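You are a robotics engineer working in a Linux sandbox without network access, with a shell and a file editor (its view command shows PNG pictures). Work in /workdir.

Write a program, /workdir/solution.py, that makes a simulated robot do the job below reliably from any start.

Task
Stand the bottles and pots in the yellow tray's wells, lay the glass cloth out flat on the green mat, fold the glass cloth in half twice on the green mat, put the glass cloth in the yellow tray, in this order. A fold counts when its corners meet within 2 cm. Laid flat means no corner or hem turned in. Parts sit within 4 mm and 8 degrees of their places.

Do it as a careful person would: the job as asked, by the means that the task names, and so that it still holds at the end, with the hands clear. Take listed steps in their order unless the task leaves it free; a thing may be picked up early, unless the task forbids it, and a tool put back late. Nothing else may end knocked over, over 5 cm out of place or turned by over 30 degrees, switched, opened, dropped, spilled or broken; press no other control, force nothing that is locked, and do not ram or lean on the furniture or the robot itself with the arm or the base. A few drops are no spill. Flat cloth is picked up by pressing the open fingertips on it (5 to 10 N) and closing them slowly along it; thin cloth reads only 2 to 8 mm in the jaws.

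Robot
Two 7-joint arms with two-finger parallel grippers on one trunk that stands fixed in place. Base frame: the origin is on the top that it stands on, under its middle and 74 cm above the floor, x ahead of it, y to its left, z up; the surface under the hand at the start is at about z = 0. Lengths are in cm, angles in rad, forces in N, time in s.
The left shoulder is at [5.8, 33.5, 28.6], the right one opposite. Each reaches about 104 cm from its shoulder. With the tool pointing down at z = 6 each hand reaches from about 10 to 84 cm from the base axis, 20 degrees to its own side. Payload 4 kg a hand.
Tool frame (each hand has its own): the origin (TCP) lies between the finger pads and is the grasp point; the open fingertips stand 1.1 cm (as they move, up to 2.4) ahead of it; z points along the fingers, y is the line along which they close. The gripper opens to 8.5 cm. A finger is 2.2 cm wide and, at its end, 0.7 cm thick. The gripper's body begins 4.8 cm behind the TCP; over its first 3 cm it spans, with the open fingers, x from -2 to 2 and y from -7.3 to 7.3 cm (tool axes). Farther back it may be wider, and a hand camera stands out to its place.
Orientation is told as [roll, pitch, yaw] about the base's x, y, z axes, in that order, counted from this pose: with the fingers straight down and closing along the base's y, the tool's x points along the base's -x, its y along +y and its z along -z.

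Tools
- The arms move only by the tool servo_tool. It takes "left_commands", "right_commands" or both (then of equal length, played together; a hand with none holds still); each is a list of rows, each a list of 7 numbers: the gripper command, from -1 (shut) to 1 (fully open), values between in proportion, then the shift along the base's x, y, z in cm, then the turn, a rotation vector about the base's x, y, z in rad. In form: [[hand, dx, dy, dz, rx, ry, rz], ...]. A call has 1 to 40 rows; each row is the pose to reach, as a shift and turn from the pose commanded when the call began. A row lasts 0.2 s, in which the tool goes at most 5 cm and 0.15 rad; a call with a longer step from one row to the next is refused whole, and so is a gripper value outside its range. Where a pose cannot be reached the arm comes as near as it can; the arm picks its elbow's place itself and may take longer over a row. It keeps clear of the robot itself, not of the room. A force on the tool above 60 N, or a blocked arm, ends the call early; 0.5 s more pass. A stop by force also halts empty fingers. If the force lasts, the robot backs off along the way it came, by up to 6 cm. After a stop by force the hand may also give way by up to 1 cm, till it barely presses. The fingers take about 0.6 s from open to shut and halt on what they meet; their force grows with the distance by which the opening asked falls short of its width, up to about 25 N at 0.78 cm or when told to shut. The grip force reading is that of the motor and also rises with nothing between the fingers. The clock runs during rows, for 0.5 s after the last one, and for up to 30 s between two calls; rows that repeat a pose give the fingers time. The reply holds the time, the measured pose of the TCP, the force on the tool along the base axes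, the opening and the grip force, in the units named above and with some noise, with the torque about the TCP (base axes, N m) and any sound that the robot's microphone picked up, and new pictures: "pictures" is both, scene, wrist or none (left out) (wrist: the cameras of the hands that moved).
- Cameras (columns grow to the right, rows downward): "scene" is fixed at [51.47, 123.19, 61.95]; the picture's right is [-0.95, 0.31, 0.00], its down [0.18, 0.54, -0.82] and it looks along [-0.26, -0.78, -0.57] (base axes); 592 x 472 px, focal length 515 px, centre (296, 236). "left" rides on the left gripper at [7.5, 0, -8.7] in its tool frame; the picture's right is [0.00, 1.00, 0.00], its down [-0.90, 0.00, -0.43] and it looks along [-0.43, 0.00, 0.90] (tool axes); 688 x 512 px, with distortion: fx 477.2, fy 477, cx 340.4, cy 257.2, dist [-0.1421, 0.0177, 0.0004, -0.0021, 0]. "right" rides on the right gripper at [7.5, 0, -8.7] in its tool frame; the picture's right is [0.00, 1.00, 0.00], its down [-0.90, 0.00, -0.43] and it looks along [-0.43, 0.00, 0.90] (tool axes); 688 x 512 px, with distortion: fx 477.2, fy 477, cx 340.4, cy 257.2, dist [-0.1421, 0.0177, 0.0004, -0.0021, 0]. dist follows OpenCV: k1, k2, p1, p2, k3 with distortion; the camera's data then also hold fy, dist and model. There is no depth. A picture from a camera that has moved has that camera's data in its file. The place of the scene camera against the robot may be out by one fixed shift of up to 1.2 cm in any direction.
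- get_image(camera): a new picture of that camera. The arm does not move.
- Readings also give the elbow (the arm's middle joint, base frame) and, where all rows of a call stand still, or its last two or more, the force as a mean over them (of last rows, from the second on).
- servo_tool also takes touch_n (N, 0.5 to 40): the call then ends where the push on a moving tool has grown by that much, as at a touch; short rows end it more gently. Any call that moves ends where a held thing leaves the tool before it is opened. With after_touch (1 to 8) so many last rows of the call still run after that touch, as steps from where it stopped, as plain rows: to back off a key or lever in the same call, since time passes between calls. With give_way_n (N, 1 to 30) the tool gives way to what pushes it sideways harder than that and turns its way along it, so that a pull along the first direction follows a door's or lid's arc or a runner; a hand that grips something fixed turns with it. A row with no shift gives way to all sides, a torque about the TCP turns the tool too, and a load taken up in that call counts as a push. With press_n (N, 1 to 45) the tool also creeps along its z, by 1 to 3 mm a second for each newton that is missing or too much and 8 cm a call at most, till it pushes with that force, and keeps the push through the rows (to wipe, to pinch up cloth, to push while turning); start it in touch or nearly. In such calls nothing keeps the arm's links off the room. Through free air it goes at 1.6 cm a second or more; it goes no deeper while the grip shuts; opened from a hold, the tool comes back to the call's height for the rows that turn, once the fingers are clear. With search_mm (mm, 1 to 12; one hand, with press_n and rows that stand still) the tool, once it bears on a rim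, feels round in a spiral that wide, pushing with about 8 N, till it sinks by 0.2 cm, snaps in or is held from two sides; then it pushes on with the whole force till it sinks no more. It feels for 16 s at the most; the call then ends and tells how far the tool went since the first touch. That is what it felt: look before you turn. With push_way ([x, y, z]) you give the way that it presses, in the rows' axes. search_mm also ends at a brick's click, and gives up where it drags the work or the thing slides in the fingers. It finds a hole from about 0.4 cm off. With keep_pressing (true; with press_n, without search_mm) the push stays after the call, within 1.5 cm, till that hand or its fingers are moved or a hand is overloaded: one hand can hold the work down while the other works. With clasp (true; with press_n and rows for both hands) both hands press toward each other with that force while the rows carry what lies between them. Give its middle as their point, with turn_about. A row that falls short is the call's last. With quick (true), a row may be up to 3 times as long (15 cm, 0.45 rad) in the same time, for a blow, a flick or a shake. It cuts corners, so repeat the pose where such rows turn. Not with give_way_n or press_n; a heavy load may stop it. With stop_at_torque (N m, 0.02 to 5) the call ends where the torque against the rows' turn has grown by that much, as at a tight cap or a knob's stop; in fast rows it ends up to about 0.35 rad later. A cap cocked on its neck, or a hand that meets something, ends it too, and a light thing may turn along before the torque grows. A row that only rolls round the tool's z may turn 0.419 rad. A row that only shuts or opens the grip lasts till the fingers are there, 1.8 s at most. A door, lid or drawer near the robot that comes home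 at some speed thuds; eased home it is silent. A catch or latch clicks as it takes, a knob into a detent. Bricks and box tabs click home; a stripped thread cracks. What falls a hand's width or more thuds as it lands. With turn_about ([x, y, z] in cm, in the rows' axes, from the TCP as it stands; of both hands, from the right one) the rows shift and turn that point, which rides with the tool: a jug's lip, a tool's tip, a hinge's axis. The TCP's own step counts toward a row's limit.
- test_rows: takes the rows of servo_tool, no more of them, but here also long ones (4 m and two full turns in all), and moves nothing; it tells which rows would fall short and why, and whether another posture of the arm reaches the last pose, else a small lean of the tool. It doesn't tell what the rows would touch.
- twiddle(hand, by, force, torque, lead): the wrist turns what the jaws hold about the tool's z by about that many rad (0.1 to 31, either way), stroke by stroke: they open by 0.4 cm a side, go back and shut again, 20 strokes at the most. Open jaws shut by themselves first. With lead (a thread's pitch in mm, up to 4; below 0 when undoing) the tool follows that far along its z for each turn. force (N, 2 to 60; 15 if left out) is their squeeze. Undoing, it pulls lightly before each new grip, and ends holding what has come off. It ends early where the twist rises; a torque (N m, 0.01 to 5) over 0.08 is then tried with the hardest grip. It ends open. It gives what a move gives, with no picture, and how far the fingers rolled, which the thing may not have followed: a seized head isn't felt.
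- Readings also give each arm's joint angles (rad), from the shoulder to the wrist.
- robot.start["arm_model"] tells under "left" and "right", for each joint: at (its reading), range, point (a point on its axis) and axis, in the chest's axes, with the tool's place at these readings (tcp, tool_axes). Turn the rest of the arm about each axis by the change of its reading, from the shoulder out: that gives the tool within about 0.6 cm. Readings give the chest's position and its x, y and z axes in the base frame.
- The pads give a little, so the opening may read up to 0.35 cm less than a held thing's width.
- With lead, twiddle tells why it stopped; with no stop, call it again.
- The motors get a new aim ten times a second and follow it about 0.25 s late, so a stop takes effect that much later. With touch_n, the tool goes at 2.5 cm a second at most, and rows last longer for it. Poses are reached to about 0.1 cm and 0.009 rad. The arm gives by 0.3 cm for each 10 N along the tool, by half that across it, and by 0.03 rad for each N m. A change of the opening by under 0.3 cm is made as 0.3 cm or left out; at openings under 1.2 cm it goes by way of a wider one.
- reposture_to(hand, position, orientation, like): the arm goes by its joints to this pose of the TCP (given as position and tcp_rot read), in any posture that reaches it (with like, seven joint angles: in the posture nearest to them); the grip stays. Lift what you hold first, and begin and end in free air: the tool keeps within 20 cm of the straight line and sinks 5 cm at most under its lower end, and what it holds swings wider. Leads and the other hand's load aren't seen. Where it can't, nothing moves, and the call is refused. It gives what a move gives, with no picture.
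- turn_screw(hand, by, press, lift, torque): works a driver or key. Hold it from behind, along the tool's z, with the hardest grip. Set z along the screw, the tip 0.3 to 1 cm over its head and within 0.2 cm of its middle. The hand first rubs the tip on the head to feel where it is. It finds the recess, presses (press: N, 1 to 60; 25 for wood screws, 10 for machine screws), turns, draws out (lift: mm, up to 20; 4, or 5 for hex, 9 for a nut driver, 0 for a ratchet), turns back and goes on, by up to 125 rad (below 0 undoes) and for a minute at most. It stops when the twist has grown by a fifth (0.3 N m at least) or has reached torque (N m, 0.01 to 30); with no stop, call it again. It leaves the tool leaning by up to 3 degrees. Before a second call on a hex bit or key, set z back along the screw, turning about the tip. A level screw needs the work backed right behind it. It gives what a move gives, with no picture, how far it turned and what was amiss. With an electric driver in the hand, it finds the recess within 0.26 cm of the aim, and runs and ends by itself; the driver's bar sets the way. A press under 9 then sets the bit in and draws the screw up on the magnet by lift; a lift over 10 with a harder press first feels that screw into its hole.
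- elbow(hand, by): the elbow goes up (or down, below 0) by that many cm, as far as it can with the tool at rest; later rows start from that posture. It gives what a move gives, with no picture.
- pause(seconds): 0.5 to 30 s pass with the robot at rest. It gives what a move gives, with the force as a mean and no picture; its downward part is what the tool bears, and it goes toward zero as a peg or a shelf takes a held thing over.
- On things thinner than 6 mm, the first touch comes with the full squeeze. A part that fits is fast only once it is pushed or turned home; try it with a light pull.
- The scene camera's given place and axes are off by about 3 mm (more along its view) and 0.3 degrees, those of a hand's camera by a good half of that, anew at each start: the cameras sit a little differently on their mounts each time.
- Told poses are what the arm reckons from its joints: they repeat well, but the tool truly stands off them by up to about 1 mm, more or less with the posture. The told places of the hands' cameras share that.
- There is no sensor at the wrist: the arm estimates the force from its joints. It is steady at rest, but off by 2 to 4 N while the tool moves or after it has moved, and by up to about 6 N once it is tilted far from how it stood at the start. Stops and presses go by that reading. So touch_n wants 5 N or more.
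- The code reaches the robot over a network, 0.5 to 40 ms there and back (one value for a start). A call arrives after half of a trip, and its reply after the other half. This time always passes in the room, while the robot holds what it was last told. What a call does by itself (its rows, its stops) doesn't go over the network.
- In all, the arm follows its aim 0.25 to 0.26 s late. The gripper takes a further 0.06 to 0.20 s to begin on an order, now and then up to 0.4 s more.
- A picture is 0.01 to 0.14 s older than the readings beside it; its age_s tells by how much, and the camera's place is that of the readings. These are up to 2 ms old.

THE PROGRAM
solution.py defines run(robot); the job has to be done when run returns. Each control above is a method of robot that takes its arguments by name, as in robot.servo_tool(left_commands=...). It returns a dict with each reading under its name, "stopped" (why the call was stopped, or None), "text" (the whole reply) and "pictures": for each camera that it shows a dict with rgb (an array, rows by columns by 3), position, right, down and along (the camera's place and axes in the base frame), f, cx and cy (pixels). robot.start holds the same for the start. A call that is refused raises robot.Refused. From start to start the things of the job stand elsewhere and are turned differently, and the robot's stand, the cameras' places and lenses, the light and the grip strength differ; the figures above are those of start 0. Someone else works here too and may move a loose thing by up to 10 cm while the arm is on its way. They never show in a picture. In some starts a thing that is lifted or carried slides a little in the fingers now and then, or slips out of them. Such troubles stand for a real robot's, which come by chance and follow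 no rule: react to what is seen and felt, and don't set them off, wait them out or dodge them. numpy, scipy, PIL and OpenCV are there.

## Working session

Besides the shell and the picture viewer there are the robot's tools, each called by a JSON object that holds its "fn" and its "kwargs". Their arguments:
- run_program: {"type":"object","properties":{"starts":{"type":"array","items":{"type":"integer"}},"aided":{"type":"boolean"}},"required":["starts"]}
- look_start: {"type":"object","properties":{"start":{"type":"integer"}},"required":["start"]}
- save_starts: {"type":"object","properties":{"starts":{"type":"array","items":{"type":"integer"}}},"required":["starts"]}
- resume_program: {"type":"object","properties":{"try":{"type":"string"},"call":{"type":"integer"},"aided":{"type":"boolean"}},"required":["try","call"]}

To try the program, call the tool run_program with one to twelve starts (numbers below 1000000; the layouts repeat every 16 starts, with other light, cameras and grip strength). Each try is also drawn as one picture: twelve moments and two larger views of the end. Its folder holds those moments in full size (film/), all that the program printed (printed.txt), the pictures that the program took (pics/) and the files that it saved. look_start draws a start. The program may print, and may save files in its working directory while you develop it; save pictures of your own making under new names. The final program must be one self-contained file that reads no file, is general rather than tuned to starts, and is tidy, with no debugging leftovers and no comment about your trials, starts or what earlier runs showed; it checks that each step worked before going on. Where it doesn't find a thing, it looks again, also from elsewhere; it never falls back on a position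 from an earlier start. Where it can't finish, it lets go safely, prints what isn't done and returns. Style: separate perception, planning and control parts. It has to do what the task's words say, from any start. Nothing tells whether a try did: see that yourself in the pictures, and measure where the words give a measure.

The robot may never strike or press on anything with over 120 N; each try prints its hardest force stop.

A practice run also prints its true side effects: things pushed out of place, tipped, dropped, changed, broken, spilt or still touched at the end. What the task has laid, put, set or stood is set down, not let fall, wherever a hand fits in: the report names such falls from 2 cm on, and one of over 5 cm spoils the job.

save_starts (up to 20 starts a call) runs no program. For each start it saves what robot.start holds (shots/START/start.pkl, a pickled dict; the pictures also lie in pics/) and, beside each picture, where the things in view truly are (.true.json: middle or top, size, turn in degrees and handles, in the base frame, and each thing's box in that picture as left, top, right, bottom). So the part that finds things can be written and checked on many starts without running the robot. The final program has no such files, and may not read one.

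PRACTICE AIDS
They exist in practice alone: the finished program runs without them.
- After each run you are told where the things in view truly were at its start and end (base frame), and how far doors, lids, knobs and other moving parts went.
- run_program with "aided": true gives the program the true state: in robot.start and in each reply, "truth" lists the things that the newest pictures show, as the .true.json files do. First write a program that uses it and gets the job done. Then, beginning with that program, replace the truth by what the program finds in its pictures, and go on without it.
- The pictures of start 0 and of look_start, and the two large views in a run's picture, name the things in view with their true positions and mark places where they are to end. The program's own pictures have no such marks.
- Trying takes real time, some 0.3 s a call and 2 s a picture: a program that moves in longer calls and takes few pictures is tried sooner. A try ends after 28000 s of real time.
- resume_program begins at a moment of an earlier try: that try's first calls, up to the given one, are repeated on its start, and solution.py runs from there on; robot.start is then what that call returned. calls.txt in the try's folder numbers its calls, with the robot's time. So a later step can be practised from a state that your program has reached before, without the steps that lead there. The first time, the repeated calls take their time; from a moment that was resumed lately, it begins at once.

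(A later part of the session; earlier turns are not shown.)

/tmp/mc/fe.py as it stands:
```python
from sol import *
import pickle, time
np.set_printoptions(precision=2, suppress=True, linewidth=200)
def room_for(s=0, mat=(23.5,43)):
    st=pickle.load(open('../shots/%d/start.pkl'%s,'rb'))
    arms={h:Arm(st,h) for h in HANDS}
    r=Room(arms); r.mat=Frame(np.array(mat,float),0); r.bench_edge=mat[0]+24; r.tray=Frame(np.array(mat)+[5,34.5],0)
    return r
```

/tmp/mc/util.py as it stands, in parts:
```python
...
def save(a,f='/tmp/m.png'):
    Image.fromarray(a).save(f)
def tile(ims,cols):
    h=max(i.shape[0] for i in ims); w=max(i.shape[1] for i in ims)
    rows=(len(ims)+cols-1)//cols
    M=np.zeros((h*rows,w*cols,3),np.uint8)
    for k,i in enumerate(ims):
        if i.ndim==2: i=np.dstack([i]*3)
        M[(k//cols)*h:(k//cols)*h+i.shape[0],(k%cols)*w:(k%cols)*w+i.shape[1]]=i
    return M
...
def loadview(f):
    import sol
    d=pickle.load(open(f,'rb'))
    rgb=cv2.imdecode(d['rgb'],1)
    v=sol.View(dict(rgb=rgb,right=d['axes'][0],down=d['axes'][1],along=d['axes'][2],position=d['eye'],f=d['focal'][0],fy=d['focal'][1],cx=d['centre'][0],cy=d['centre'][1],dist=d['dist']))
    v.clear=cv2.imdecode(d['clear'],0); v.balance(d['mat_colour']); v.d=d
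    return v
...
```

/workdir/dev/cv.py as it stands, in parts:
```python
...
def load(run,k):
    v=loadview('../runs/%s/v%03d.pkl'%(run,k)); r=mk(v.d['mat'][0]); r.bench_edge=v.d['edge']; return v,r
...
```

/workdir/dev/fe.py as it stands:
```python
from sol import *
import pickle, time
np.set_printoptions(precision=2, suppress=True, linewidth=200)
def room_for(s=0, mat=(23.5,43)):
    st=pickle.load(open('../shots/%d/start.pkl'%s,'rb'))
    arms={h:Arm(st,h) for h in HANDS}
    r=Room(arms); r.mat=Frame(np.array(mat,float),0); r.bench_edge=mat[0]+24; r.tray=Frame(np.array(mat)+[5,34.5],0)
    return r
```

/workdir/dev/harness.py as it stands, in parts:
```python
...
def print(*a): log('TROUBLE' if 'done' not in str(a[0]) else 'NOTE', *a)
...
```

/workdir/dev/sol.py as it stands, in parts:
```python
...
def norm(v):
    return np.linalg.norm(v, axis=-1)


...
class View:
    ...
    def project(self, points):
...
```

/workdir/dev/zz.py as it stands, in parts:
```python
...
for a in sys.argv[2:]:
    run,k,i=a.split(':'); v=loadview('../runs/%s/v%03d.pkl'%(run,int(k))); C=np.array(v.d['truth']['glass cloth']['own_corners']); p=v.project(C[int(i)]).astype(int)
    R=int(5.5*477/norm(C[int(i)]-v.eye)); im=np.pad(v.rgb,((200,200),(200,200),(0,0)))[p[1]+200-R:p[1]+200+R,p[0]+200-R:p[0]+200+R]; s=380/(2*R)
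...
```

```bash
cd /workdir/dev; cat > /tmp/gp.py <<'E'
import pickle,glob,os,re,numpy as np
np.set_printoptions(precision=1,suppress=True,linewidth=200)
for run in sorted(glob.glob('../runs/06[68]*_start*')+glob.glob('../runs/070*_start*')):
    if not os.path.exists(run+'/log.txt'): continue
    prev=None
    for l in open(run+'/log.txt'):
        if 'look_at_cloth' not in l: continue
        m=re.search(r"\('v(\d+)', (\d+),",l); k=int(m.group(1)); A=int(m.group(2))
        d=pickle.load(open(run+'/v%03d.pkl'%k,'rb')); t=d['truth']['glass cloth']; C=np.array(t['own_corners'])
        D=np.linalg.norm(C[:,None]-C,axis=-1)
        if D.max()<4 and 190<A<270:
            tag='mat' if A>249 else 'edge' if A<215 else 'tray'
            if tag!=prev:
                o=np.argsort(C[:,2]); c=np.array(t['centre'])
                print(run[8:],k,tag,'g%.1f'%D.max(),np.sign(C[o[0],:2]-c[:2]),' '.join(str(np.r_[C[i,:2]-C[o[0],:2],C[i,2]]) for i in o))
            prev=tag
E
python3 /tmp/gp.py; cat ../src/50_cloth_planning* | sed -n '/^def flat_place/,$p'
```

```text
068_start33 72 mat g0.5 [-1.  1.] [0.  0.  0.4] [-0.2 -0.1  0.4] [0.1 0.1 0.5] [-0.4  0.1  0.7]
068_start33 75 edge g0.5 [-1.  1.] [0.  0.  0.4] [-0.2 -0.2  0.4] [0.  0.1 0.5] [-0.4  0.   0.7]
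068_start33 77 tray g0.5 [-1. -1.] [0.  0.  0.5] [0.1 0.1 0.5] [0.1 0.  0.7] [-0.1  0.2  0.9]
068_start35 80 mat g1.1 [-1.  1.] [0.  0.  0.4] [0.  0.1 0.5] [-0.2  0.6  0.6] [-0.6  0.4  1.2]
068_start35 83 edge g1.0 [-1.  1.] [0.  0.  0.4] [0.  0.1 0.5] [-0.3  0.6  0.6] [-0.4  0.5  1.2]
068_start35 85 tray g0.9 [-1. -1.] [0.  0.  0.5] [-0.1  0.   0.6] [-0.4  0.1  0.6] [-0.5  0.4  1.2]
068_start36 64 mat g0.8 [-1.  1.] [0.  0.  0.4] [ 0.1 -0.3  0.5] [0.3 0.4 0.5] [-0.2  0.4  0.7]
068_start36 67 edge g0.8 [-1.  1.] [0.  0.  0.4] [ 0.1 -0.3  0.5] [0.2 0.4 0.5] [-0.1  0.4  0.7]
068_start36 69 tray g0.6 [-1. -1.] [0.  0.  0.5] [0.3 0.1 0.6] [-0.2  0.1  0.7] [-0.3  0.3  0.7]
068_start38 71 mat g2.0 [-1.  1.] [0.  0.  0.4] [ 0.4 -0.1  1. ] [0.5 0.  1. ] [ 0.7 -0.9  2. ]
068_start38 74 edge g2.0 [-1.  1.] [0.  0.  0.4] [0.4 0.1 1. ] [0.3 0.  1.1] [ 1.  -0.7  2. ]
068_start38 76 tray g2.5 [-1. -1.] [0.  0.  0.5] [0.1 0.1 1.1] [ 0.2 -0.2  1.2] [-0.1  2.1  1.8]
068_start39 55 mat g1.0 [-1.  1.] [0.  0.  0.4] [ 0.  -0.2  0.6] [-0.4  0.4  0.7] [-0.4 -0.1  1.3]
068_start39 58 edge g0.9 [-1.  1.] [0.  0.  0.4] [-0.1 -0.2  0.6] [-0.5  0.3  0.7] [-0.4 -0.2  1.2]
068_start39 60 tray g0.8 [-1. -1.] [0.  0.  0.5] [ 0.2 -0.1  0.6] [-0.2 -0.4  0.7] [0.  0.2 1.2]
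068_start40 88 mat g1.2 [-1.  1.] [0.  0.  0.4] [-0.1  0.4  0.4] [-0.3  0.3  0.9] [-0.6  0.2  1.4]
068_start40 91 edge g1.0 [-1.  1.] [0.  0.  0.4] [-0.1  0.5  0.4] [-0.3  0.3  0.9] [-0.4  0.3  1.3]
068_start40 93 tray g0.9 [-1. -1.] [0.  0.  0.5] [-0.3 -0.1  0.5] [-0.1 -0.4  1. ] [ 0.  -0.1  1.4]
068_start41 79 mat g0.8 [-1.  1.] [0.  0.  0.5] [-0.1  0.1  0.6] [-0.3  0.2  0.6] [-0.7 -0.1  0.8]
068_start41 82 edge g0.6 [-1.  1.] [0.  0.  0.5] [-0.1  0.1  0.6] [-0.3  0.2  0.6] [-0.5  0.   0.9]
068_start41 84 tray g0.5 [-1. -1.] [0.  0.  0.6] [-0.1 -0.1  0.7] [-0.1 -0.1  0.8] [-0.2  0.2  1. ]
070_start44 107 mat g1.5 [-1.  1.] [0.  0.  0.4] [-0.4  0.1  0.4] [0.2 0.5 0.5] [-1.2  0.   0.7]
070_start44 110 edge g1.2 [-1.  1.] [0.  0.  0.4] [-0.3  0.   0.4] [0.2 0.5 0.5] [-0.9  0.   0.8]
070_start44 112 tray g0.7 [-1. -1.] [0.  0.  0.5] [ 0.1 -0.4  0.5] [-0.3  0.   0.6] [-0.1 -0.2  1.1]
070_start45 76 mat g1.3 [-1.  1.] [0.  0.  0.4] [-0.3 -0.3  0.7] [0.6 0.2 0.8] [-0.4 -0.3  1.4]
070_start45 79 edge g1.1 [-1.  1.] [0.  0.  0.4] [-0.2 -0.3  0.7] [0.6 0.3 0.8] [-0.2 -0.2  1.3]
070_start45 81 tray g1.0 [-1. -1.] [0.  0.  0.5] [ 0.3 -0.2  0.7] [-0.1  0.2  0.7] [-0.1  0.4  1.4]
070_start46 47 mat g1.0 [-1.  1.] [0.  0.  0.4] [-0.6 -0.2  0.5] [-0.1  0.1  0.6] [-1.  -0.1  0.7]
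070_start46 50 edge g1.0 [-1.  1.] [0.  0.  0.4] [-0.6 -0.3  0.5] [-0.1  0.   0.6] [-0.9 -0.2  0.7]
070_start46 52 tray g0.6 [-1. -1.] [0.  0.  0.5] [ 0.  -0.1  0.6] [ 0.3 -0.5  0.6] [ 0.1 -0.2  0.7]
070_start47 43 mat g0.5 [-1.  1.] [0.  0.  0.4] [0.2 0.2 0.4] [ 0.1 -0.2  0.5] [-0.2  0.2  0.6]
070_start47 46 edge g0.5 [-1.  1.] [0.  0.  0.4] [ 0.2 -0.2  0.5] [0.2 0.3 0.5] [0.  0.3 0.6]
070_start47 48 tray g0.8 [-1. -1.] [0.  0.  0.5] [0.2 0.2 0.6] [-0.3  0.2  0.6] [-0.5  0.4  0.8]
070_start48 104 mat g1.3 [-1.  1.] [0.  0.  0.4] [-0.8 -0.1  0.8] [-0.7 -0.7  1. ] [ 0.4 -0.3  1.3]
070_start48 107 edge g1.4 [-1.  1.] [0.  0.  0.4] [-0.9 -0.1  0.7] [-0.7 -0.7  1. ] [ 0.4 -0.1  1.2]
070_start48 109 tray g1.1 [-1. -1.] [0.  0.  0.5] [ 0.3 -0.5  1.2] [0.9 0.  1.2] [0.2 0.3 1.3]
070_start51 75 mat g1.3 [-1.  1.] [0.  0.  0.4] [ 0.8 -0.5  0.4] [ 1.1 -0.6  0.5] [ 0.3 -0.6  0.7]
070_start51 78 edge g1.2 [-1.  1.] [0.  0.  0.4] [ 0.8 -0.3  0.4] [ 1.1 -0.5  0.5] [ 0.4 -0.4  0.7]
070_start51 80 tray g0.8 [-1. -1.] [0.  0.  0.5] [-0.1 -0.5  0.6] [0.2 0.1 0.6] [0.1 0.3 0.8]
070_start52 67 mat g1.7 [-1.  1.] [0.  0.  0.4] [0.5 0.  0.5] [ 0.2 -0.6  1.1] [ 1.2 -0.9  1.2]
070_start52 70 edge g1.7 [-1.  1.] [0.  0.  0.4] [0.5 0.  0.5] [ 0.2 -0.6  1.1] [ 1.3 -0.8  1.2]
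070_start52 72 tray g2.5 [-1. -1.] [0.  0.  0.5] [0.1 0.  0.6] [ 1.1 -0.7  0.9] [1.5 1.8 0.9]
070_start53 73 mat g1.3 [-1.  1.] [0.  0.  0.4] [0.6 0.5 0.5] [0.4 0.7 0.6] [1.1 0.4 1. ]
070_start53 76 edge g1.3 [-1.  1.] [0.  0.  0.4] [0.5 0.5 0.5] [0.3 0.7 0.5] [1.1 0.6 0.8]
070_start53 78 tray g1.1 [-1. -1.] [0.  0.  0.5] [-0.4  0.1  0.6] [-0.5  0.   0.7] [-0.3  1.   0.8]
070_start53 141 mat g2.5 [-1.  1.] [0.  0.  0.7] [-0.5  0.   0.8] [-0.3  0.3  0.8] [ 0.4 -1.   2.8]
070_start53 144 edge g2.0 [-1.  1.] [0.  0.  0.7] [-0.5 -0.1  0.8] [-0.3  0.3  0.8] [ 0.5 -0.6  2.4]
070_start53 146 tray g2.2 [-1. -1.] [0.  0.  0.9] [0.  0.1 0.9] [-0.2 -0.1  1. ] [0.1 1.7 2.2]
070_start58 54 mat g0.8 [-1.  1.] [0.  0.  0.4] [0.6 0.  0.5] [0.4 0.1 0.5] [ 0.2 -0.3  1.1]
070_start58 57 edge g0.9 [-1.  1.] [0.  0.  0.4] [0.6 0.1 0.4] [0.3 0.1 0.5] [ 0.5 -0.3  1.1]
070_start58 59 tray g0.9 [-1. -1.] [0.  0.  0.5] [0.  0.4 0.6] [ 0.1 -0.1  0.6] [0.4 0.4 1.2]
def flat_places(room):
    """Places for the middle of the cloth's back hem on the mat, clear of the left arm's column."""
    base, play = room.arms['left'].base, (MAT_SIDE - CLOTH_SIDE) / 2 - 0.5
    x = np.clip(room.mat.origin[0] + MAT_SIDE / 2 - CLOTH_SIDE - 0.5, base[0] + 5.5, base[0] + 8.5)
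    y = np.clip((base[1] + room.mat.origin[1]) / 2 + 1, room.mat.origin[1] - play, room.mat.origin[1] + play)
    return [Frame(np.array([x + ahead, y + aside]), 0.0) for ahead, aside in ((0, 0), (0, -1.5), (0, 1.5), (1.5, 0), (1.5, -2), (1.5, 2))]


def flat_place(room):
    return Frame(flat_places(room)[0].to_base((CLOTH_SIDE / 2, 0)), 0.0)


def lies_on_mat(room, shape):
    """Whether the flat cloth is as far on the mat as the column lets it be, and clear of the column."""
    def overhang(corners):
        return max(0.0, box_distance(room.mat.to_local(corners), MAT_SIDE / 2).max())

    home = flat_place(room)
    return overhang(shape.corners) < overhang(home.to_base(CLOTH_SIDE * SQUARE)) + 1.5 \
        and (room.cloth.distance(room.arms['left'].base) > 5.0 or norm(shape.frame.origin - home.origin) < 0.7)


def work_places(room, pickup):
    """Places on the free bench beside the mat, where both hands get at all sides of the cloth."""
    front, y = room.bench_edge - 2, room.mat.origin[1] - 36
    if pickup.name == 'single':
        places = [(front - 17, y + 25, -1), (front - 17, y - 17, 1), (front - 12, y + 25, -1), (front - 12, y - 17, 1)]
    else:
        places = [(max(front - CLOTH_SIDE, 13), y, 0), (front, y, 2), (front, y - 2.5, 2), (front - 15, y + 15, -1), (front - 15, y - 15, 1)]
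    return [Frame(np.array(xy), quarters * np.pi / 2) for *xy, quarters in places]


def tip_edge(tip):
    return Edge(tip.xy, tip.inward, True)


def corner_likeness(tip):
    return 1.5 * tip.square - 3 * max(0.0, tip.angle - 1.7)


def pair_pickup(cloth, first, last):
    """The two ends of a stretch of the outline, rated by how much it looks like a whole hem."""
    stretch = cloth.points[cloth.stretch(first, 0, (last - first) % len(cloth.points) * cloth.STEP)]
    length, along = norm(stretch[-1] - stretch[0]), unit(stretch[-1] - stretch[0])
    astray = cross2(along, stretch - stretch[0])
    rating = 0.25 * astray.min() - 0.6 * astray.max() - 0.3 * max(0.0, CLOTH_SIDE - 2 - length) - 8 * max(0.0, length - CLOTH_SIDE - 0.8)
    tips = [next((tip for tip in cloth.tips if tip.index == index), None) for index in (first, last)]
    rating += sum(2 + corner_likeness(tip) if tip else -4 for tip in tips)
    edges = [tip_edge(tip) if tip else Edge(xy, unit(left_of(along) + aside * along), False)
             for tip, xy, aside in zip(tips, stretch[[0, -1]], (0.6, -0.6))]
    corners, openness = sum(tip.square for tip in tips if tip), np.digitize(cloth.area / CLOTH_SIDE ** 2, (0.77, 0.93))
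    whole = all(tips) and length > CLOTH_SIDE - (2.5, 2.5, 4.5)[openness] and corners + openness >= 2
    source = Frame((edges[0].xy + edges[1].xy) / 2, heading(left_of(unit(edges[1].xy - edges[0].xy))))
    drop = np.hypot(CLOTH_SIDE, CLOTH_SIDE - length) - 2.5
    return Pickup('hem' if whole else 'pair', paired(*map(edge_grips, edges)), source, drop, rating)


def pair_pickups(cloth):
    """Pairs of places that may be the ends of a hem: two tips, or a tip and a place a hem's length along its flank."""
    pairs = [(first.index, last.index) for first, last in permutations(cloth.tips, 2)]
    for tip, side in product(cloth.tips, (1, -1)):
        flank = cloth.stretch(tip.index, 0, 1.3 * side * CLOTH_SIDE)
        end = flank[np.argmax(norm(cloth.points[flank] - tip.xy) > CLOTH_SIDE - 1.7)]
        if cloth.sure[end] and all(norm(other.xy - cloth.points[end]) > 3 for other in cloth.tips):
            pairs.append((tip.index, end)[::side])
    return [pair_pickup(cloth, first, last) for first, last in pairs
            if (last - first) % len(cloth.points) * cloth.STEP < 1.3 * CLOTH_SIDE and norm(cloth.points[last] - cloth.points[first]) > 20]


def single_pickups(cloth, bonus):
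    """Places for one hand. Drawn out by a tip, a heap becomes a kite with a true corner at its far end."""
    edges = [(tip_edge(tip), 0.5 * corner_likeness(tip) + 0.05 * norm(tip.xy - cloth.centre) - 3) for tip in cloth.tips] \
        + [(Edge(xy, unit(cloth.centre - xy), False), -7.0) for xy in cloth.points[cloth.sure][::60]]
    return [Pickup('single', [edge_grips(edge)], Frame(edge.xy, heading(edge.inward)), np.sqrt(2) * CLOTH_SIDE - 4, rating + bonus)
            for edge, rating in edges]


def inner_pickups(cloth):
    """Places in the midst of the cloth, for when there is no room at its outline."""
    spots = sorted(Grid.around(cloth.centre, 12.0, 4.0).xy.reshape(-1, 2), key=cloth.distance)[:5]
    return [Pickup('single', [[Grip(xy, direction(angle), 4.0, 0.0, None) for angle in np.arange(4) * np.pi / 4]],
                   Frame(xy, side * np.pi / 2), CLOTH_SIDE + 4, -9.0) for xy, side in product(spots, (1, -1))]


def places_of(pickup):
    return np.array([(grips[0].edge or grips[0]).xy for grips in pickup.grips])


def idle_lays(areas):
    """How many lays in a row have left the cloth bunched, and hardly more open than it had been."""
    idle = 0
    for lay in range(1, len(areas)):
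        idle = (idle + 1) * (areas[lay] < min(max(areas[:lay]) + 70, 0.8 * CLOTH_SIDE ** 2))
    return idle


def plan_spreading(room, tried, idle):
    """The most promising pickup with a lay for it. A whole hem goes on the mat if it can. What was tried
    lately, as places of pinches, counts for less, and so do two hands after some idle lays."""
    def promise(option):
        (pickup, _, bonus), places = option, places_of(option[0])
        return pickup.rating + bonus - 2 * sum(len(old) == len(places) and cdist(old, places).min(0).max() < 3 for old in tried)

    pickups = sorted(pair_pickups(room.cloth), key=lambda pickup: -pickup.rating)[:8] \
        + single_pickups(room.cloth, 2.7 * idle) + inner_pickups(room.cloth)
    options = [(pickup, work_places(room, pickup), 0.0) for pickup in pickups] \
        + [(pickup, flat_places(room), 2.5 + 0.3 * np.cos(pickup.source.yaw)) for pickup in pickups
           if pickup.name == 'hem' and abs(pickup.source.yaw) < 2.2]
    for pickup, goals, _ in sorted(options, key=promise, reverse=True):
        plan = plan_lay(room, pickup, goals)
        if plan:
            return pickup, plan
    raise Trouble('the hands find no way to spread the cloth')


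# Strokes over a corner: how far inside it the inner finger holds the cloth down, and the openings that
# the outer finger goes through. One draws out what is bunched or turned over; the other bends a
# corner down that stands up.
Stroke = namedtuple('Stroke', 'inside openings')
IRONING, CRIMPING = Stroke(6.6, (1.3, 8.0)), Stroke(4.3, (0.3, 3.7, 0.0, 3.7))


def plan_stroke(room, corner, stroke):
    """A hand for a stroke. Where it has to lean, the lower side of its fingertips goes over the corner."""
    first, widest = stroke.openings[0], max(stroke.openings)
    for lean, slew, hand, side in product(LEANS, (0.0, 0.3, -0.3), HANDS, (1, -1)):
        closing = direction(heading(room.cloth.centre - corner) + slew)
        hold = Hold(heading(closing) + side * np.pi / 2, lean)
        root = corner + stroke.inside * closing - 0.8 * np.sign(lean) * direction(hold.yaw)
        grips = [Grip(root - opening / 2 * closing, closing, opening, 0.0, None) for opening in (first, widest)]
        if abs(wrist_twist(room.arms[hand], root, hold.yaw)) < 2.85 and all(can_press(room, hand, grip, hold, 0.4) for grip in grips):
            return {hand: Part(grips[0], hold, [])}
    return None


# --- Folding and stowing -----------------------------------------------------------------

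def crease_pickup(middle, across, opening, offsets):
    """Pinches on the line that halves the cloth. Lifted there, its halves hang side by side."""
    grips = [[Grip(middle + offset * left_of(across), across, opening, 0.0, None)] for offset in offsets]
    return Pickup('crease', grips, Frame(middle, heading(across)), (CLOTH_SIDE - opening) / 2)


def plan_first_fold(room, shape):
    """Both hands lift the line across the cloth's middle, and draw it in from the bench's front."""
    pickup = crease_pickup(shape.frame.origin, shape.frame.axes[0], 4.0, np.array([-1, 1]) * (CLOTH_SIDE / 2 - 2.2))
    x, y = room.mat.origin[0] + MAT_SIDE / 2 - pickup.drop - 1.8, flat_places(room)[0].origin[1]
    goals = [Frame(np.array([x, y + aside]), 0.0) for aside in (0, 2, 4) if y + aside < room.mat.origin[1] + 4.5]
    return plan_lay(room, pickup, goals)


def edge_place(room, shape):
    """The place at which a folded cloth stands with one end over the bench's edge. A strip that lies
    across is turned so that its crease comes to the right."""
    xy = room.bench_edge + OVERHANG - shape.size.max() / 2, 0.6 * room.arms['left'].base[1] + 0.4 * room.mat.origin[1] - 2
    return Frame(np.array(xy), np.pi / 2 * (shape.size[1] > shape.size[0] + 3))


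def tray_place(room):
    return Frame(room.tray.to_base(RECESS_AT), wrap(4 * room.tray.yaw) / 4)


def lies_over_edge(room, shape):
    goal = edge_place(room, shape)
    return np.abs(shape.corners[1:3, 0] - room.bench_edge - OVERHANG).max() < 0.55 \
        and goal.yaw == 0 and abs(shape.frame.origin[1] - goal.origin[1]) < 2


def slide_course(room, shape, goal):
    """The cloth's way along the bench, on which no corner goes farther over the edge than it has to."""
    start, turned, steps = shape.frame, goal.yaw - shape.frame.yaw, []
    limits = np.array([shape.corners[:, 0].max(), room.bench_edge + OVERHANG + 0.5])
    for share in np.linspace(0, 1, 3 + min(32, int(max(norm(goal.origin - start.origin), abs(turned) / 0.06)))):
        frame = Frame(start.origin + share * (goal.origin - start.origin), start.yaw + share * turned)
        beyond = frame.to_base(shape.size * SQUARE)[:, 0].max() - max(limits @ (1 - share, share), limits[1])
        steps.append((frame.origin[0] - max(0.0, beyond), frame.origin[1], MAT_TOP, share * turned))
    return Course(start, np.array(steps))


def plan_slide(room, shape, goal):
    """Open fingertips that press on the cloth slide and turn it to the goal."""
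    steps = slide_course(room, shape, goal).steps
    turned = steps[-1, 3]
    closings = shape.frame.yaw + np.pi / 2 * (shape.size[0] < 20) + np.array([0, 0.8, -0.8, 1.57])
    for lean, hand, closing, side in product(LEANS, HANDS, closings, (1, -1)):
        grip, hold = Grip(shape.frame.origin, direction(closing), 7.0, 0.0, None), Hold(closing + side * np.pi / 2, lean)
        if abs(wrist_twist(room.arms[hand], grip.xy, hold.yaw + turned / 2)) < 2.8 - abs(turned) / 2 and can_press(room, hand, grip, hold):
            poses = [pose_over(step[:3], hand_axes(hold.yaw + step[3], lean), grip.opening, MAT_TOP) for step in steps]
            tested = [raised(pose, -0.7) for pose in poses[::3]] + [backed(poses[-1], 5)]
            if room.can_follow(hand, tested) and all(room.hand_clearance(pose, grip.opening) > 0.2 for pose in tested):
                return {hand: Part(grip, hold, poses)}
    return None


# A hand's way with cloth that it takes by its faces, one finger under the part that stands over
# the bench's edge: the poses with open jaws before, with shut jaws, and with the jaws ajar after,
# how far ajar, and the posture from which the arm can go through them all.
Reach = namedtuple('Reach', 'approach carry retreat ajar posture', defaults=[None])


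def pose_under(spot, axes, opening):
    """The tool's pose with the tip of its lower finger at the spot."""
    return spot - fingertip_reach(opening) * axes[:, 2] + opening / 2 * np.sign(axes[2, 1]) * axes[:, 1], axes


def first_workable(room, hand, reaches):
    for reach in reaches:
        backward = through(reach.approach + reach.carry + reach.retreat)[::-1]
        postures = room.postures_along(hand, backward, room.arms[hand].posture(backward[0]))
        if postures and all(room.hand_clearance(pose, opening) > 0
                            for poses, opening in ((reach.carry, 1.0), (reach.retreat, reach.ajar)) for pose in poses):
            return reach._replace(posture=postures[-1])
    return None


def page_turn(room, shape, side, slope, camera, ajar=1.6):
    """A hand takes the strip's front corner on that side, and turns it over onto the back corner."""
    frame, (length, width) = shape.frame, shape.size
    outward, aside = side * frame.axes[1], side * (width / 2 - 2.8)
    half = (room.bench_edge + 1.7 - frame.to_base((0, aside))[0]) / frame.axes[0, 0]

    def place(share):
        angle = np.pi * share
        axes = reaching_axes(heading(-outward) - side * (0.05 + 0.15 * np.cos(angle)), slope, camera) @ turn(UP, side * angle)
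        local = half * np.cos(angle) + 0.1 * share, aside
        return at(frame.to_base(local), 0.35 * length * abs(np.sin(angle)) ** (1 + share / 2) + 0.5 + 0.8 * share), axes

    (start, first), (end, last) = place(0), place(1)
    under = pose_under(start - at(0.4 * frame.axes[0], 4.9), first, JAW_GAP)
    approach = [at_safe_height(shifted(under, 6 * outward)), shifted(under, 6 * outward), under, pose_under(start, first, JAW_GAP)]
    carry = [pose_under(*place(share), 0.0) for share in np.linspace(0, 1, 15)]
    retreat = [pose_under(end + at(way * outward, z), last, ajar) for way, z in ((0, 0.1), (1, 0.3), (4.5, 0.5), (7, 6))]
    return Reach(approach, carry, retreat, ajar)


def plan_second_fold(room, shape):
    """Both hands take the strip's end from its two sides, and turn it over like a page.
    The hand at the crease comes first."""
    reaches = {hand: first_workable(room, hand, (page_turn(room, shape, side, *way) for way in product((0.6, 0.7, 0.8), (-1, 1))))
               for hand, side in (('right', -1), ('left', 1))}
    return reaches if all(reaches.values()) else None


def drag_to_tray(room, shape, camera, slope, ajar=4.0):
    """The hand takes the packet's front edge, turns the packet toward the tray and draws it in over the
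    rim. It keeps low all the way, for the layers of a hanging packet would slip."""
    centre, yaw = shape.frame.origin, shape.frame.yaw
    held = (room.bench_edge + 0.8 - centre[0]) / np.cos(yaw)
    recess = room.tray.to_base(RECESS_AT)
    way = room.tray.axes[1] * np.sign(room.tray.axes[1] @ (recess - centre))
    rim, end = recess - (RECESS_SIDE / 2 + 0.5) * way, recess + (held - 0.8) * way
    swing = heading(rim - 11 * way - centre)
    keys = [(centre + held * direction(yaw), 0.6, yaw, 0.8)] \
        + [(centre + held * direction(angle), 2.5, angle, 0.9) for angle in np.linspace(yaw, swing, 7)] \
        + [(rim - 11 * way, 2.8, (swing + heading(way)) / 2, 1.0), (rim - 4 * way, 5.0, heading(way), 1.1),
           (rim + 4 * way, 5.2, heading(way), slope - 0.1), (end - 3 * way, 3.7, heading(way), slope), (end, 1.3, heading(way), slope)]
    carry = [pose_under(at(xy, z), reaching_axes(angle + np.pi, steep, camera), 0.0) for xy, z, angle, steep in keys]
    under = pose_under(at(keys[0][0], -3.0), carry[0][1], JAW_GAP)
    outside = shifted(under, 4.5 * direction(yaw))
    approach = [(at(under[0], SAFE_HEIGHT), reaching_axes(yaw + np.pi, 1.3, camera)), raised(outside, 5), outside, under,
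                raised(under, 3.6)]
    retreat = [pose_under(at(end + on * way, z), carry[-1][1], ajar) for on, z in ((0.5, 1.3), (2.2, 2.6), (3.5, 5), (4, 9))]
    return Reach(approach, carry, retreat, ajar)


def plan_stow(room, shape):
    reach = first_workable(room, 'left', (drag_to_tray(room, shape, camera, slope) for slope, camera in product((1.2, 1.3, 1.4, 1.5), (1, -1))))
    return reach and {'left': reach}
```

```bash
cd /workdir/dev; cat > /tmp/pk.py <<'E'
from util import *
from fe import *
import sys
ims=[]
for a in sys.argv[2:]:
    run,k=a.split(':'); v=loadview('../runs/%s/v%03d.pkl'%(run,int(k))); im=v.rgb.copy()
    C=np.array(v.d['truth']['glass cloth']['own_corners']); c=v.project(C.mean(0)).astype(int)
    R=40; S=4
    im=np.pad(im,((200,200),(200,200),(0,0)))[c[1]+200-R:c[1]+200+R,c[0]+200-R:c[0]+200+R]
    im=cv2.resize(im,None,fx=S,fy=S,interpolation=cv2.INTER_CUBIC)
    im=np.clip((im.astype(float)-100)*1.7,0,255).astype(np.uint8)
    for q in C:
        p=((v.project(q)-c+R+0.5)*S).astype(int); cv2.circle(im,tuple(int(x) for x in p),2,(255,0,0) if q[2]==C[:,2].max() else (0,0,255),-1)
    cv2.putText(im,a[4:],(3,13),0,0.45,(255,0,0),1); ims.append(im)
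save(tile(ims,int(sys.argv[1])))
E
PYTHONPATH=.:$PYTHONPATH python3 /tmp/pk.py 4 068_start38:71 070_start52:67 070_start53:141 070_start44:107 068_start38:76 070_start52:72 070_start53:146 070_start44:112 070_start53:78 070_start58:59 070_start48:109 070_start45:81
```

```text
(no output)
```

View /tmp/m.png

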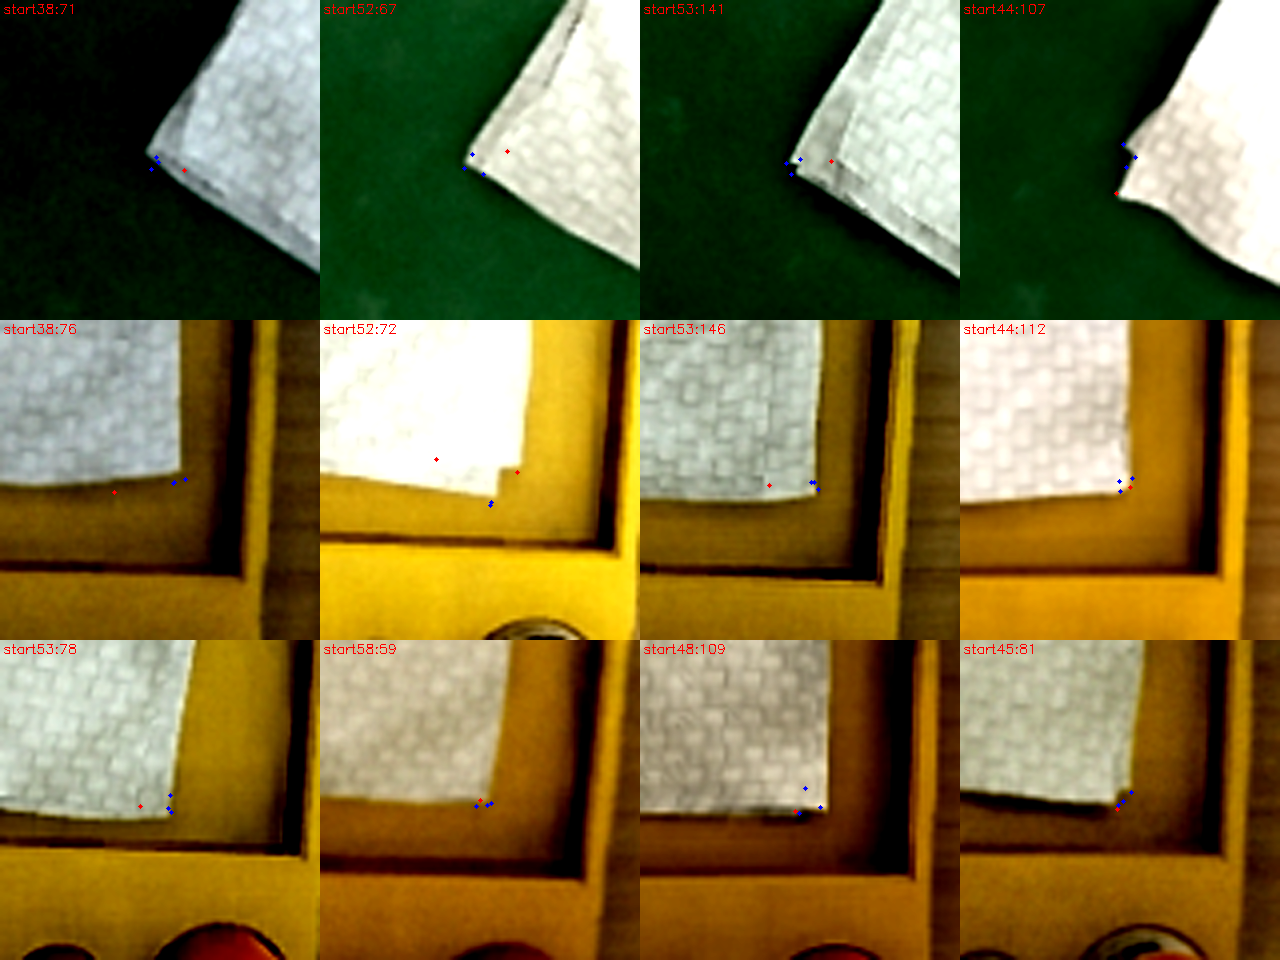

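```bash
cd /workdir/dev; cat > /tmp/gp2.py <<'E'
import pickle,glob,os,re,numpy as np
np.set_printoptions(precision=1,suppress=True,linewidth=220)
for run in sorted(glob.glob('../runs/06[368]*_start*')+glob.glob('../runs/070*_start*')):
    if not os.path.exists(run+'/log.txt'): continue
    prev=None
    for l in open(run+'/log.txt'):
        if 'look_at_cloth' not in l: continue
        m=re.search(r"\('v(\d+)', (\d+),",l); k=int(m.group(1)); A=int(m.group(2))
        d=pickle.load(open(run+'/v%03d.pkl'%k,'rb')); t=d['truth']['glass cloth']; C=np.array(t['own_corners'])
        D=np.linalg.norm(C[:,None]-C,axis=-1)
        if D.max()<4 and 249<A<270 and prev is not None and 400<prev[0]<480:
            P=prev[1]; fr=np.argsort(-P[:,0])[:2]; bk=np.argsort(P[:,0])[:2]; bk=bk[np.argsort(P[bk,2])]; fr=fr[np.argsort(P[fr,2])]
            o=P[bk[0]]*[1,1,0]
            F=re.search(r"F\(\[ *([-\d.]+) +([-\d.]+) *\] ([-\d.]+)\)",prev[2])
            print(run[8:],k,'g%.1f'%D.max(),'yaw',F.group(3),'c%.1f'%(float(F.group(1))-o[0]),'e%.1f'%(prev[3]-o[0]),'B',P[bk[0],2],P[bk[1]]-o,'F',P[fr[0]]-o,P[fr[1]]-o,'-> B',C[bk[0]]-o,C[bk[1]]-o,'F',C[fr[0]]-o,C[fr[1]]-o)
        prev=(A,C,l,d['edge'])
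E
python3 /tmp/gp2.py; grep -n "OVERHANG\b.*=\|JAW_GAP.*=" ../src/*; cat ../src/35_cloth*
```

```text
063_start14 71 g1.0 yaw -0.014 c15.6 e28.8 B 0.4 [0.3 0.1 1.5] F [30.6 -0.6 -1.5] [31.2 -0.6 -1.4] -> B [-0.2  1.3  0.4] [-0.2  1.4  0.5] F [0.  0.8 0.9] [-0.5  1.6  0.6]
063_start17 64 g1.2 yaw -0.010 c15.8 e29.2 B 0.4 [0.7 0.3 0.8] F [30.9 -0.3 -1.7] [31.7 -0.4 -0.9] -> B [-0.2  0.9  0.4] [0.1 1.1 0.4] F [0.3 1.1 1.5] [-0.1  1.4  0.4]
063_start19 75 g2.5 yaw -0.041 c15.4 e28.7 B 0.6 [0.1 0.5 0.7] F [30.7 -1.2 -1.5] [29.1 -2.7  0.2] -> B [-0.3  0.8  0.8] [-0.3  1.   0.9] F [-0.3  0.6  1.4] [ 1.7 -0.5  1. ]
063_start24 76 g1.0 yaw -0.051 c15.1 e28.2 B 0.4 [ 0.1 -0.2  0.4] F [30.4 -1.8 -0.8] [30.8 -1.9 -0.4] -> B [-0.7 -0.1  0.4] [-0.5 -0.3  0.4] F [0.  0.3 0.7] [0.2 0.3 0.4]
063_start27 87 g1.6 yaw -0.012 c15.3 e28.6 B 0.4 [ 0.6 -0.1  0.5] F [30.3 -0.8 -1.8] [31.8 -0.8  0.7] -> B [0.  0.4 0.4] [0.5 0.2 0.5] F [-0.4 -0.2  1.8] [-1.  -0.2  0.4]
063_start28 95 g1.1 yaw -0.027 c15.3 e28.5 B 0.4 [0.3 0.  0.4] F [30.  -1.2 -2. ] [30.9 -1.2 -0.5] -> B [-0.5  1.1  0.4] [-0.1  1.   0.4] F [-0.1  0.8  1.4] [-0.5  1.4  0.7]
063_start31 58 g1.0 yaw -0.024 c15.1 e28.4 B 0.4 [ 0.1 -0.1  1. ] F [30.7 -1.2 -1.7] [30.3 -1.5 -1. ] -> B [-0.2  0.3  0.4] [-0.2  0.2  0.7] F [-1.1  0.4  0.7] [-0.2  0.5  0.8]
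068_start33 72 g0.5 yaw -0.048 c15.4 e28.6 B 0.4 [0.3 0.2 0.4] F [31.2 -1.8 -1.5] [31.1 -2.1 -0.8] -> B [0.1 0.7 0.4] [0.3 0.8 0.4] F [-0.1  0.9  0.7] [0.4 0.9 0.5]
068_start35 80 g1.1 yaw -0.015 c15.2 e28.5 B 0.4 [0.  0.1 0.5] F [30.5 -0.5 -1.5] [31.  -0.6 -0.4] -> B [-0.2  0.4  0.4] [-0.2  0.5  0.5] F [-0.8  0.8  1.2] [-0.4  1.   0.6]
068_start36 64 g0.8 yaw -0.007 c15.4 e28.7 B 0.4 [ 0.1 -0.3  0.7] F [30.8 -0.5 -1.6] [31.1 -0.7 -0.5] -> B [-0.1  0.3  0.4] [0.  0.  0.5] F [-0.3  0.7  0.7] [0.2 0.7 0.5]
068_start38 71 g2.0 yaw -0.018 c15.9 e28.9 B 0.4 [0.6 0.  1. ] F [30.1 -0.8 -1.5] [30.8 -1.  -1.1] -> B [0.  1.3 0.4] [0.5 1.3 1. ] F [0.7 0.4 2. ] [0.4 1.2 1. ]
068_start39 55 g1.0 yaw -0.032 c15.1 e28.5 B 0.4 [ 0.3 -0.5  1.2] F [30.4 -1.5 -1.9] [30.9 -1.3 -1.2] -> B [0.  1.2 0.4] [0.  1.  0.6] F [-0.4  1.1  1.3] [-0.4  1.6  0.7]
068_start40 88 g1.2 yaw -0.041 c14.8 e28.0 B 0.4 [0.1 0.2 0.4] F [30.2 -1.4 -1.7] [30.7 -1.5 -0.8] -> B [-0.4 -0.1  0.4] [-0.5  0.3  0.4] F [-1.   0.1  1.4] [-0.7  0.2  0.9]
068_start41 79 g0.8 yaw -0.019 c15.4 e28.6 B 0.6 [-0.1  0.3  0.7] F [30.4 -0.9 -2. ] [30.6 -1.1 -1.3] -> B [-0.1  1.   0.5] [-0.2  1.1  0.6] F [-0.8  0.9  0.8] [-0.4  1.2  0.6]
070_start44 107 g1.5 yaw -0.009 c15.2 e28.5 B 0.6 [-0.4  0.   0.7] F [31.  -0.4 -1.7] [30.8 -0.5 -0.3] -> B [0.  0.3 0.4] [-0.4  0.4  0.4] F [-1.2  0.3  0.7] [0.2 0.8 0.5]
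070_start45 76 g1.3 yaw -0.023 c15.4 e28.6 B 0.4 [-0.2 -0.4  0.5] F [30.7 -1.2 -1.9] [30.3 -1.1 -0.8] -> B [0.  0.6 0.4] [-0.3  0.3  0.7] F [-0.4  0.3  1.4] [0.6 0.8 0.8]
070_start46 47 g1.0 yaw -0.037 c15.1 e28.4 B 0.4 [-0.1  0.1  0.5] F [31.  -1.1 -1.2] [31.  -1.5 -0.3] -> B [0.2 0.3 0.4] [0.1 0.4 0.6] F [-0.8  0.2  0.7] [-0.4  0.1  0.5]
070_start47 43 g0.5 yaw 0.002 c15.8 e28.9 B 0.4 [ 0.2 -0.1  0.5] F [30.7  0.1 -1. ] [30.8  0.  -0.2] -> B [0.5 1.5 0.4] [0.6 1.3 0.5] F [0.3 1.7 0.6] [0.7 1.7 0.4]
070_start48 104 g1.3 yaw -0.011 c15.5 e28.8 B 0.4 [ 0.5 -0.2  1.3] F [31.1 -0.8 -1.3] [31.5 -0.6 -0.9] -> B [0.4 0.7 0.4] [0.8 0.4 1.3] F [-0.3  0.   1. ] [-0.4  0.6  0.8]
070_start51 75 g1.3 yaw -0.010 c15.4 e28.6 B 0.4 [ 0.6 -0.2  0.5] F [30.7 -0.7 -1.4] [31.  -0.4 -1.1] -> B [0.  1.1 0.4] [0.3 1.  0.5] F [-0.5  1.   0.7] [-0.8  1.6  0.4]
070_start52 67 g1.7 yaw -0.037 c15.7 e28.9 B 0.4 [0.6 0.  0.6] F [31.5 -1.3 -0.7] [31.1 -1.5 -0.6] -> B [0.1 0.4 0.4] [0.6 0.4 0.5] F [ 0.3 -0.2  1.1] [ 1.3 -0.5  1.2]
070_start53 73 g1.3 yaw -0.048 c15.9 e29.0 B 0.4 [1.  0.6 0.4] F [31.3 -1.1 -1.8] [30.8 -0.9 -1.4] -> B [0.  1.1 0.4] [0.6 1.6 0.5] F [0.4 1.8 0.6] [1.1 1.5 1. ]
070_start53 141 g2.5 yaw -0.051 c14.8 e27.9 B 0.8 [-0.6 -0.1  0.9] F [29.1 -2.3 -2.1] [30.5 -2.1 -1.1] -> B [-0.4  0.9  0.7] [-0.9  0.9  0.8] F [ 0.  -0.1  2.8] [-0.7  1.2  0.8]
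070_start58 54 g0.8 yaw -0.060 c15.4 e28.5 B 0.4 [0.7 0.1 0.7] F [29.8 -2.5 -2.7] [30.7 -3.  -1.8] -> B [-0.2  0.   0.4] [0.4 0.  0.5] F [ 0.  -0.3  1.1] [0.2 0.1 0.5]
../src/50_cloth_planning.py:9:OVERHANG = 2.7    # how far the cloth stands over the bench's edge to be taken by its faces
../src/50_cloth_planning.py:10:JAW_GAP = 8.4     # the opening with which the fingers go round it there
Tip = namedtuple('Tip', 'xy inward angle square index')
Rectangle = namedtuple('Rectangle', 'frame size corners misfit blunt')


class Cloth:
    """The cloth's outline as seen from an eye, anticlockwise, with its tips. A square tip is a true corner."""

    STEP = 0.2

    def __init__(self, border, free, eye):
        self.eye = eye
        lengths = np.r_[0, np.cumsum(norm(np.diff(border, axis=0, append=border[:1])))]
        where = np.searchsorted(lengths, np.arange(0, lengths[-1], self.STEP / 4), 'right') - 1
        points, self.sure = gaussian_filter1d(border[where], 3, axis=0, mode='wrap')[::4], free[where[::4]]
        if cross2(points, np.roll(points, -1, 0)).sum() < 0:
            points, self.sure = points[::-1], self.sure[::-1]
        wedges = cross2(points, np.roll(points, -1, 0))
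        self.points, self.area = points, wedges.sum() / 2
        self.centre = wedges @ (points + np.roll(points, -1, 0)) / (6 * self.area)
        ahead, behind = (np.roll(points, round(k / self.STEP), 0) - points for k in (-2.5, 2.5))
        angles = np.arctan2(cross2(ahead, behind), (ahead * behind).sum(1)) % (2 * np.pi)
        self.tips = [self.tip_at(i) for i in np.flatnonzero(angles < 2.45)
                     if angles[i] <= angles[self.stretch(i, -2, 2)].min() and self.sure[self.stretch(i, -2.5, 2.5)].all()]

    def stretch(self, i, start, end):
        step = 1 if end > start else -1
        return (i + np.arange(round(start / self.STEP), round(end / self.STEP) + step, step)) % len(self.points)

    def tip_at(self, i):
        (p, d, bent_ahead), (q, e, bent_behind) = (fit_line(self.points[self.stretch(i, 0.6 * s, 4.5 * s)]) for s in (1, -1))
        apex, angle = lines_meet(p, d, q, e), np.arctan2(cross2(d, e), d @ e) % (2 * np.pi)
        blunt = norm(self.points[self.stretch(i, -1, 1)] - apex).min()
        square = abs(angle - np.pi / 2) < 0.22 and blunt < 0.55 and max(bent_ahead, bent_behind) < 0.22
        return Tip(apex if square else self.points[i], unit(d + e), angle, square, i)

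    def as_rectangle(self, bench_edge):
        """The rectangle that fits the outline best: its frame, its sizes, and the outline's distance from it
        at worst and at each corner. Where it stands a little over the bench's edge, it has its usual depth."""
        points = self.points[self.sure]
        centre, size, degrees = cv2.minAreaRect(self.points.astype(np.float32))
        quarters = round(degrees / 90)
        size = np.roll(size, quarters)
        cut_off = np.mean(self.points[:, 0] > bench_edge - 0.9) > 0.05
        depth = next((depth for depth in FOLDED_SIZES[1] if cut_off and -1 < depth - size[0] < 7), size[0])

        def misfit(v):
            return np.r_[box_distance(Frame(v[:2], v[2]).to_local(points), v[3:] / 2), cut_off * 3 * (v[3] - depth)]

        guess = [centre[0] + (depth - size[0]) / 2, centre[1], np.radians(degrees - 90 * quarters), depth, size[1]]
        fit = least_squares(misfit, guess, loss='soft_l1', f_scale=0.2)
        frame, size = Frame(fit.x[:2], fit.x[2]), fit.x[3:]
        corners = frame.to_base(size * SQUARE)
        blunt = [self.distance(np.minimum(corner, [bench_edge - 0.3, np.inf])) for corner in corners]
        return Rectangle(frame, size, corners, np.abs(fit.fun[:-1]).max(), np.array(blunt))

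    def facing(self, way, least):
        """The clearly seen points at which the outline faces that way."""
        along = np.roll(self.points, -3, 0) - np.roll(self.points, 3, 0)
        return self.points[self.sure & (cross2(way, along) > least * norm(along))]

    def locate(self, edge, within):
        """Where this outline has an edge that was seen before, or None."""
        found = [tip.xy for tip in self.tips if edge.is_tip and norm(tip.xy - edge.xy) < within and tip.inward @ edge.inward > 0.7] \
            or [xy for xy in self.facing(-edge.inward, 0.3) if norm(xy - edge.xy) < within]
        return min(found, key=lambda xy: norm(xy - edge.xy), default=None)

    def lies_like(self, earlier):
        """Whether the clearly seen part of this outline keeps to an earlier one."""
        return self.sure.sum() < 20 or np.median([abs(earlier.distance(xy)) for xy in self.points[self.sure][::3]]) < 0.8

    def rise_at(self, corner, other):
        """How far a corner stands up, from its shift between this outline and that from another eye."""
        inward = unit(self.centre - corner)
        shifts = [np.min(view.points[norm(view.points - corner) < 5] @ inward, initial=corner @ inward + 5) for view in (self, other)]
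        slants = [(corner - view.eye[:2]) @ inward / view.eye[2] for view in (self, other)]
        return (shifts[1] - shifts[0]) / max(0.5, slants[1] - slants[0])

    def distance(self, xy):
        """Below zero inside the outline."""
        return -cv2.pointPolygonTest(self.points.astype(np.float32), (float(xy[0]), float(xy[1])), True)


def cloth_patch(colour, seen, grid):
    """The largest pale patch, with the blue stripe that crosses it."""
    redder, bluer, brighter = np.moveaxis(colour, -1, 0)
    pale = seen & (redder > 0.16) & (redder < 0.5) & (woodiness(colour) < 0.45) & (brighter > -0.7)
    core = largest_patch(cv2.morphologyEx(pale.astype(np.uint8), cv2.MORPH_OPEN, grid.disc(0.6)))
    if not core.any():
        return core
    light = np.median(brighter[core > 0])
    stripe = seen & (bluer > 0.22) & (redder <= 0.2) & (brighter > light - 0.45)
    broad = cv2.morphologyEx(pale.astype(np.uint8), cv2.MORPH_OPEN, grid.disc(0.4))
    stripe &= cv2.morphologyEx(broad, cv2.MORPH_CLOSE, grid.disc(0.8)) > 0
    body = largest_patch(cv2.morphologyEx(broad | stripe, cv2.MORPH_CLOSE, grid.disc(0.3)))
    fringe = (cv2.dilate(body.astype(np.uint8), grid.disc(0.6)) > 0) & pale & (brighter > light - 0.35)
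    return largest_patch(cv2.morphologyEx((body | fringe).astype(np.uint8), cv2.MORPH_OPEN, grid.disc(0.1))) > 0


def find_cloth(view, cloth_ground, centre, reach=45.0):
    """The cloth as the picture shows it on the part of the bench where it can lie, or None."""
    grid = Grid.around(centre, reach, 0.1)
    colour, seen = view.top_map(grid, MAT_TOP + 0.1)
    seen &= cloth_ground(grid.xy)
    patch = cloth_patch(colour, seen, grid)
    if patch.sum() * grid.step ** 2 < min(60, 0.1 * reach ** 2):
        return None
    return Cloth(*border_of(patch, seen, grid), view.eye)
```

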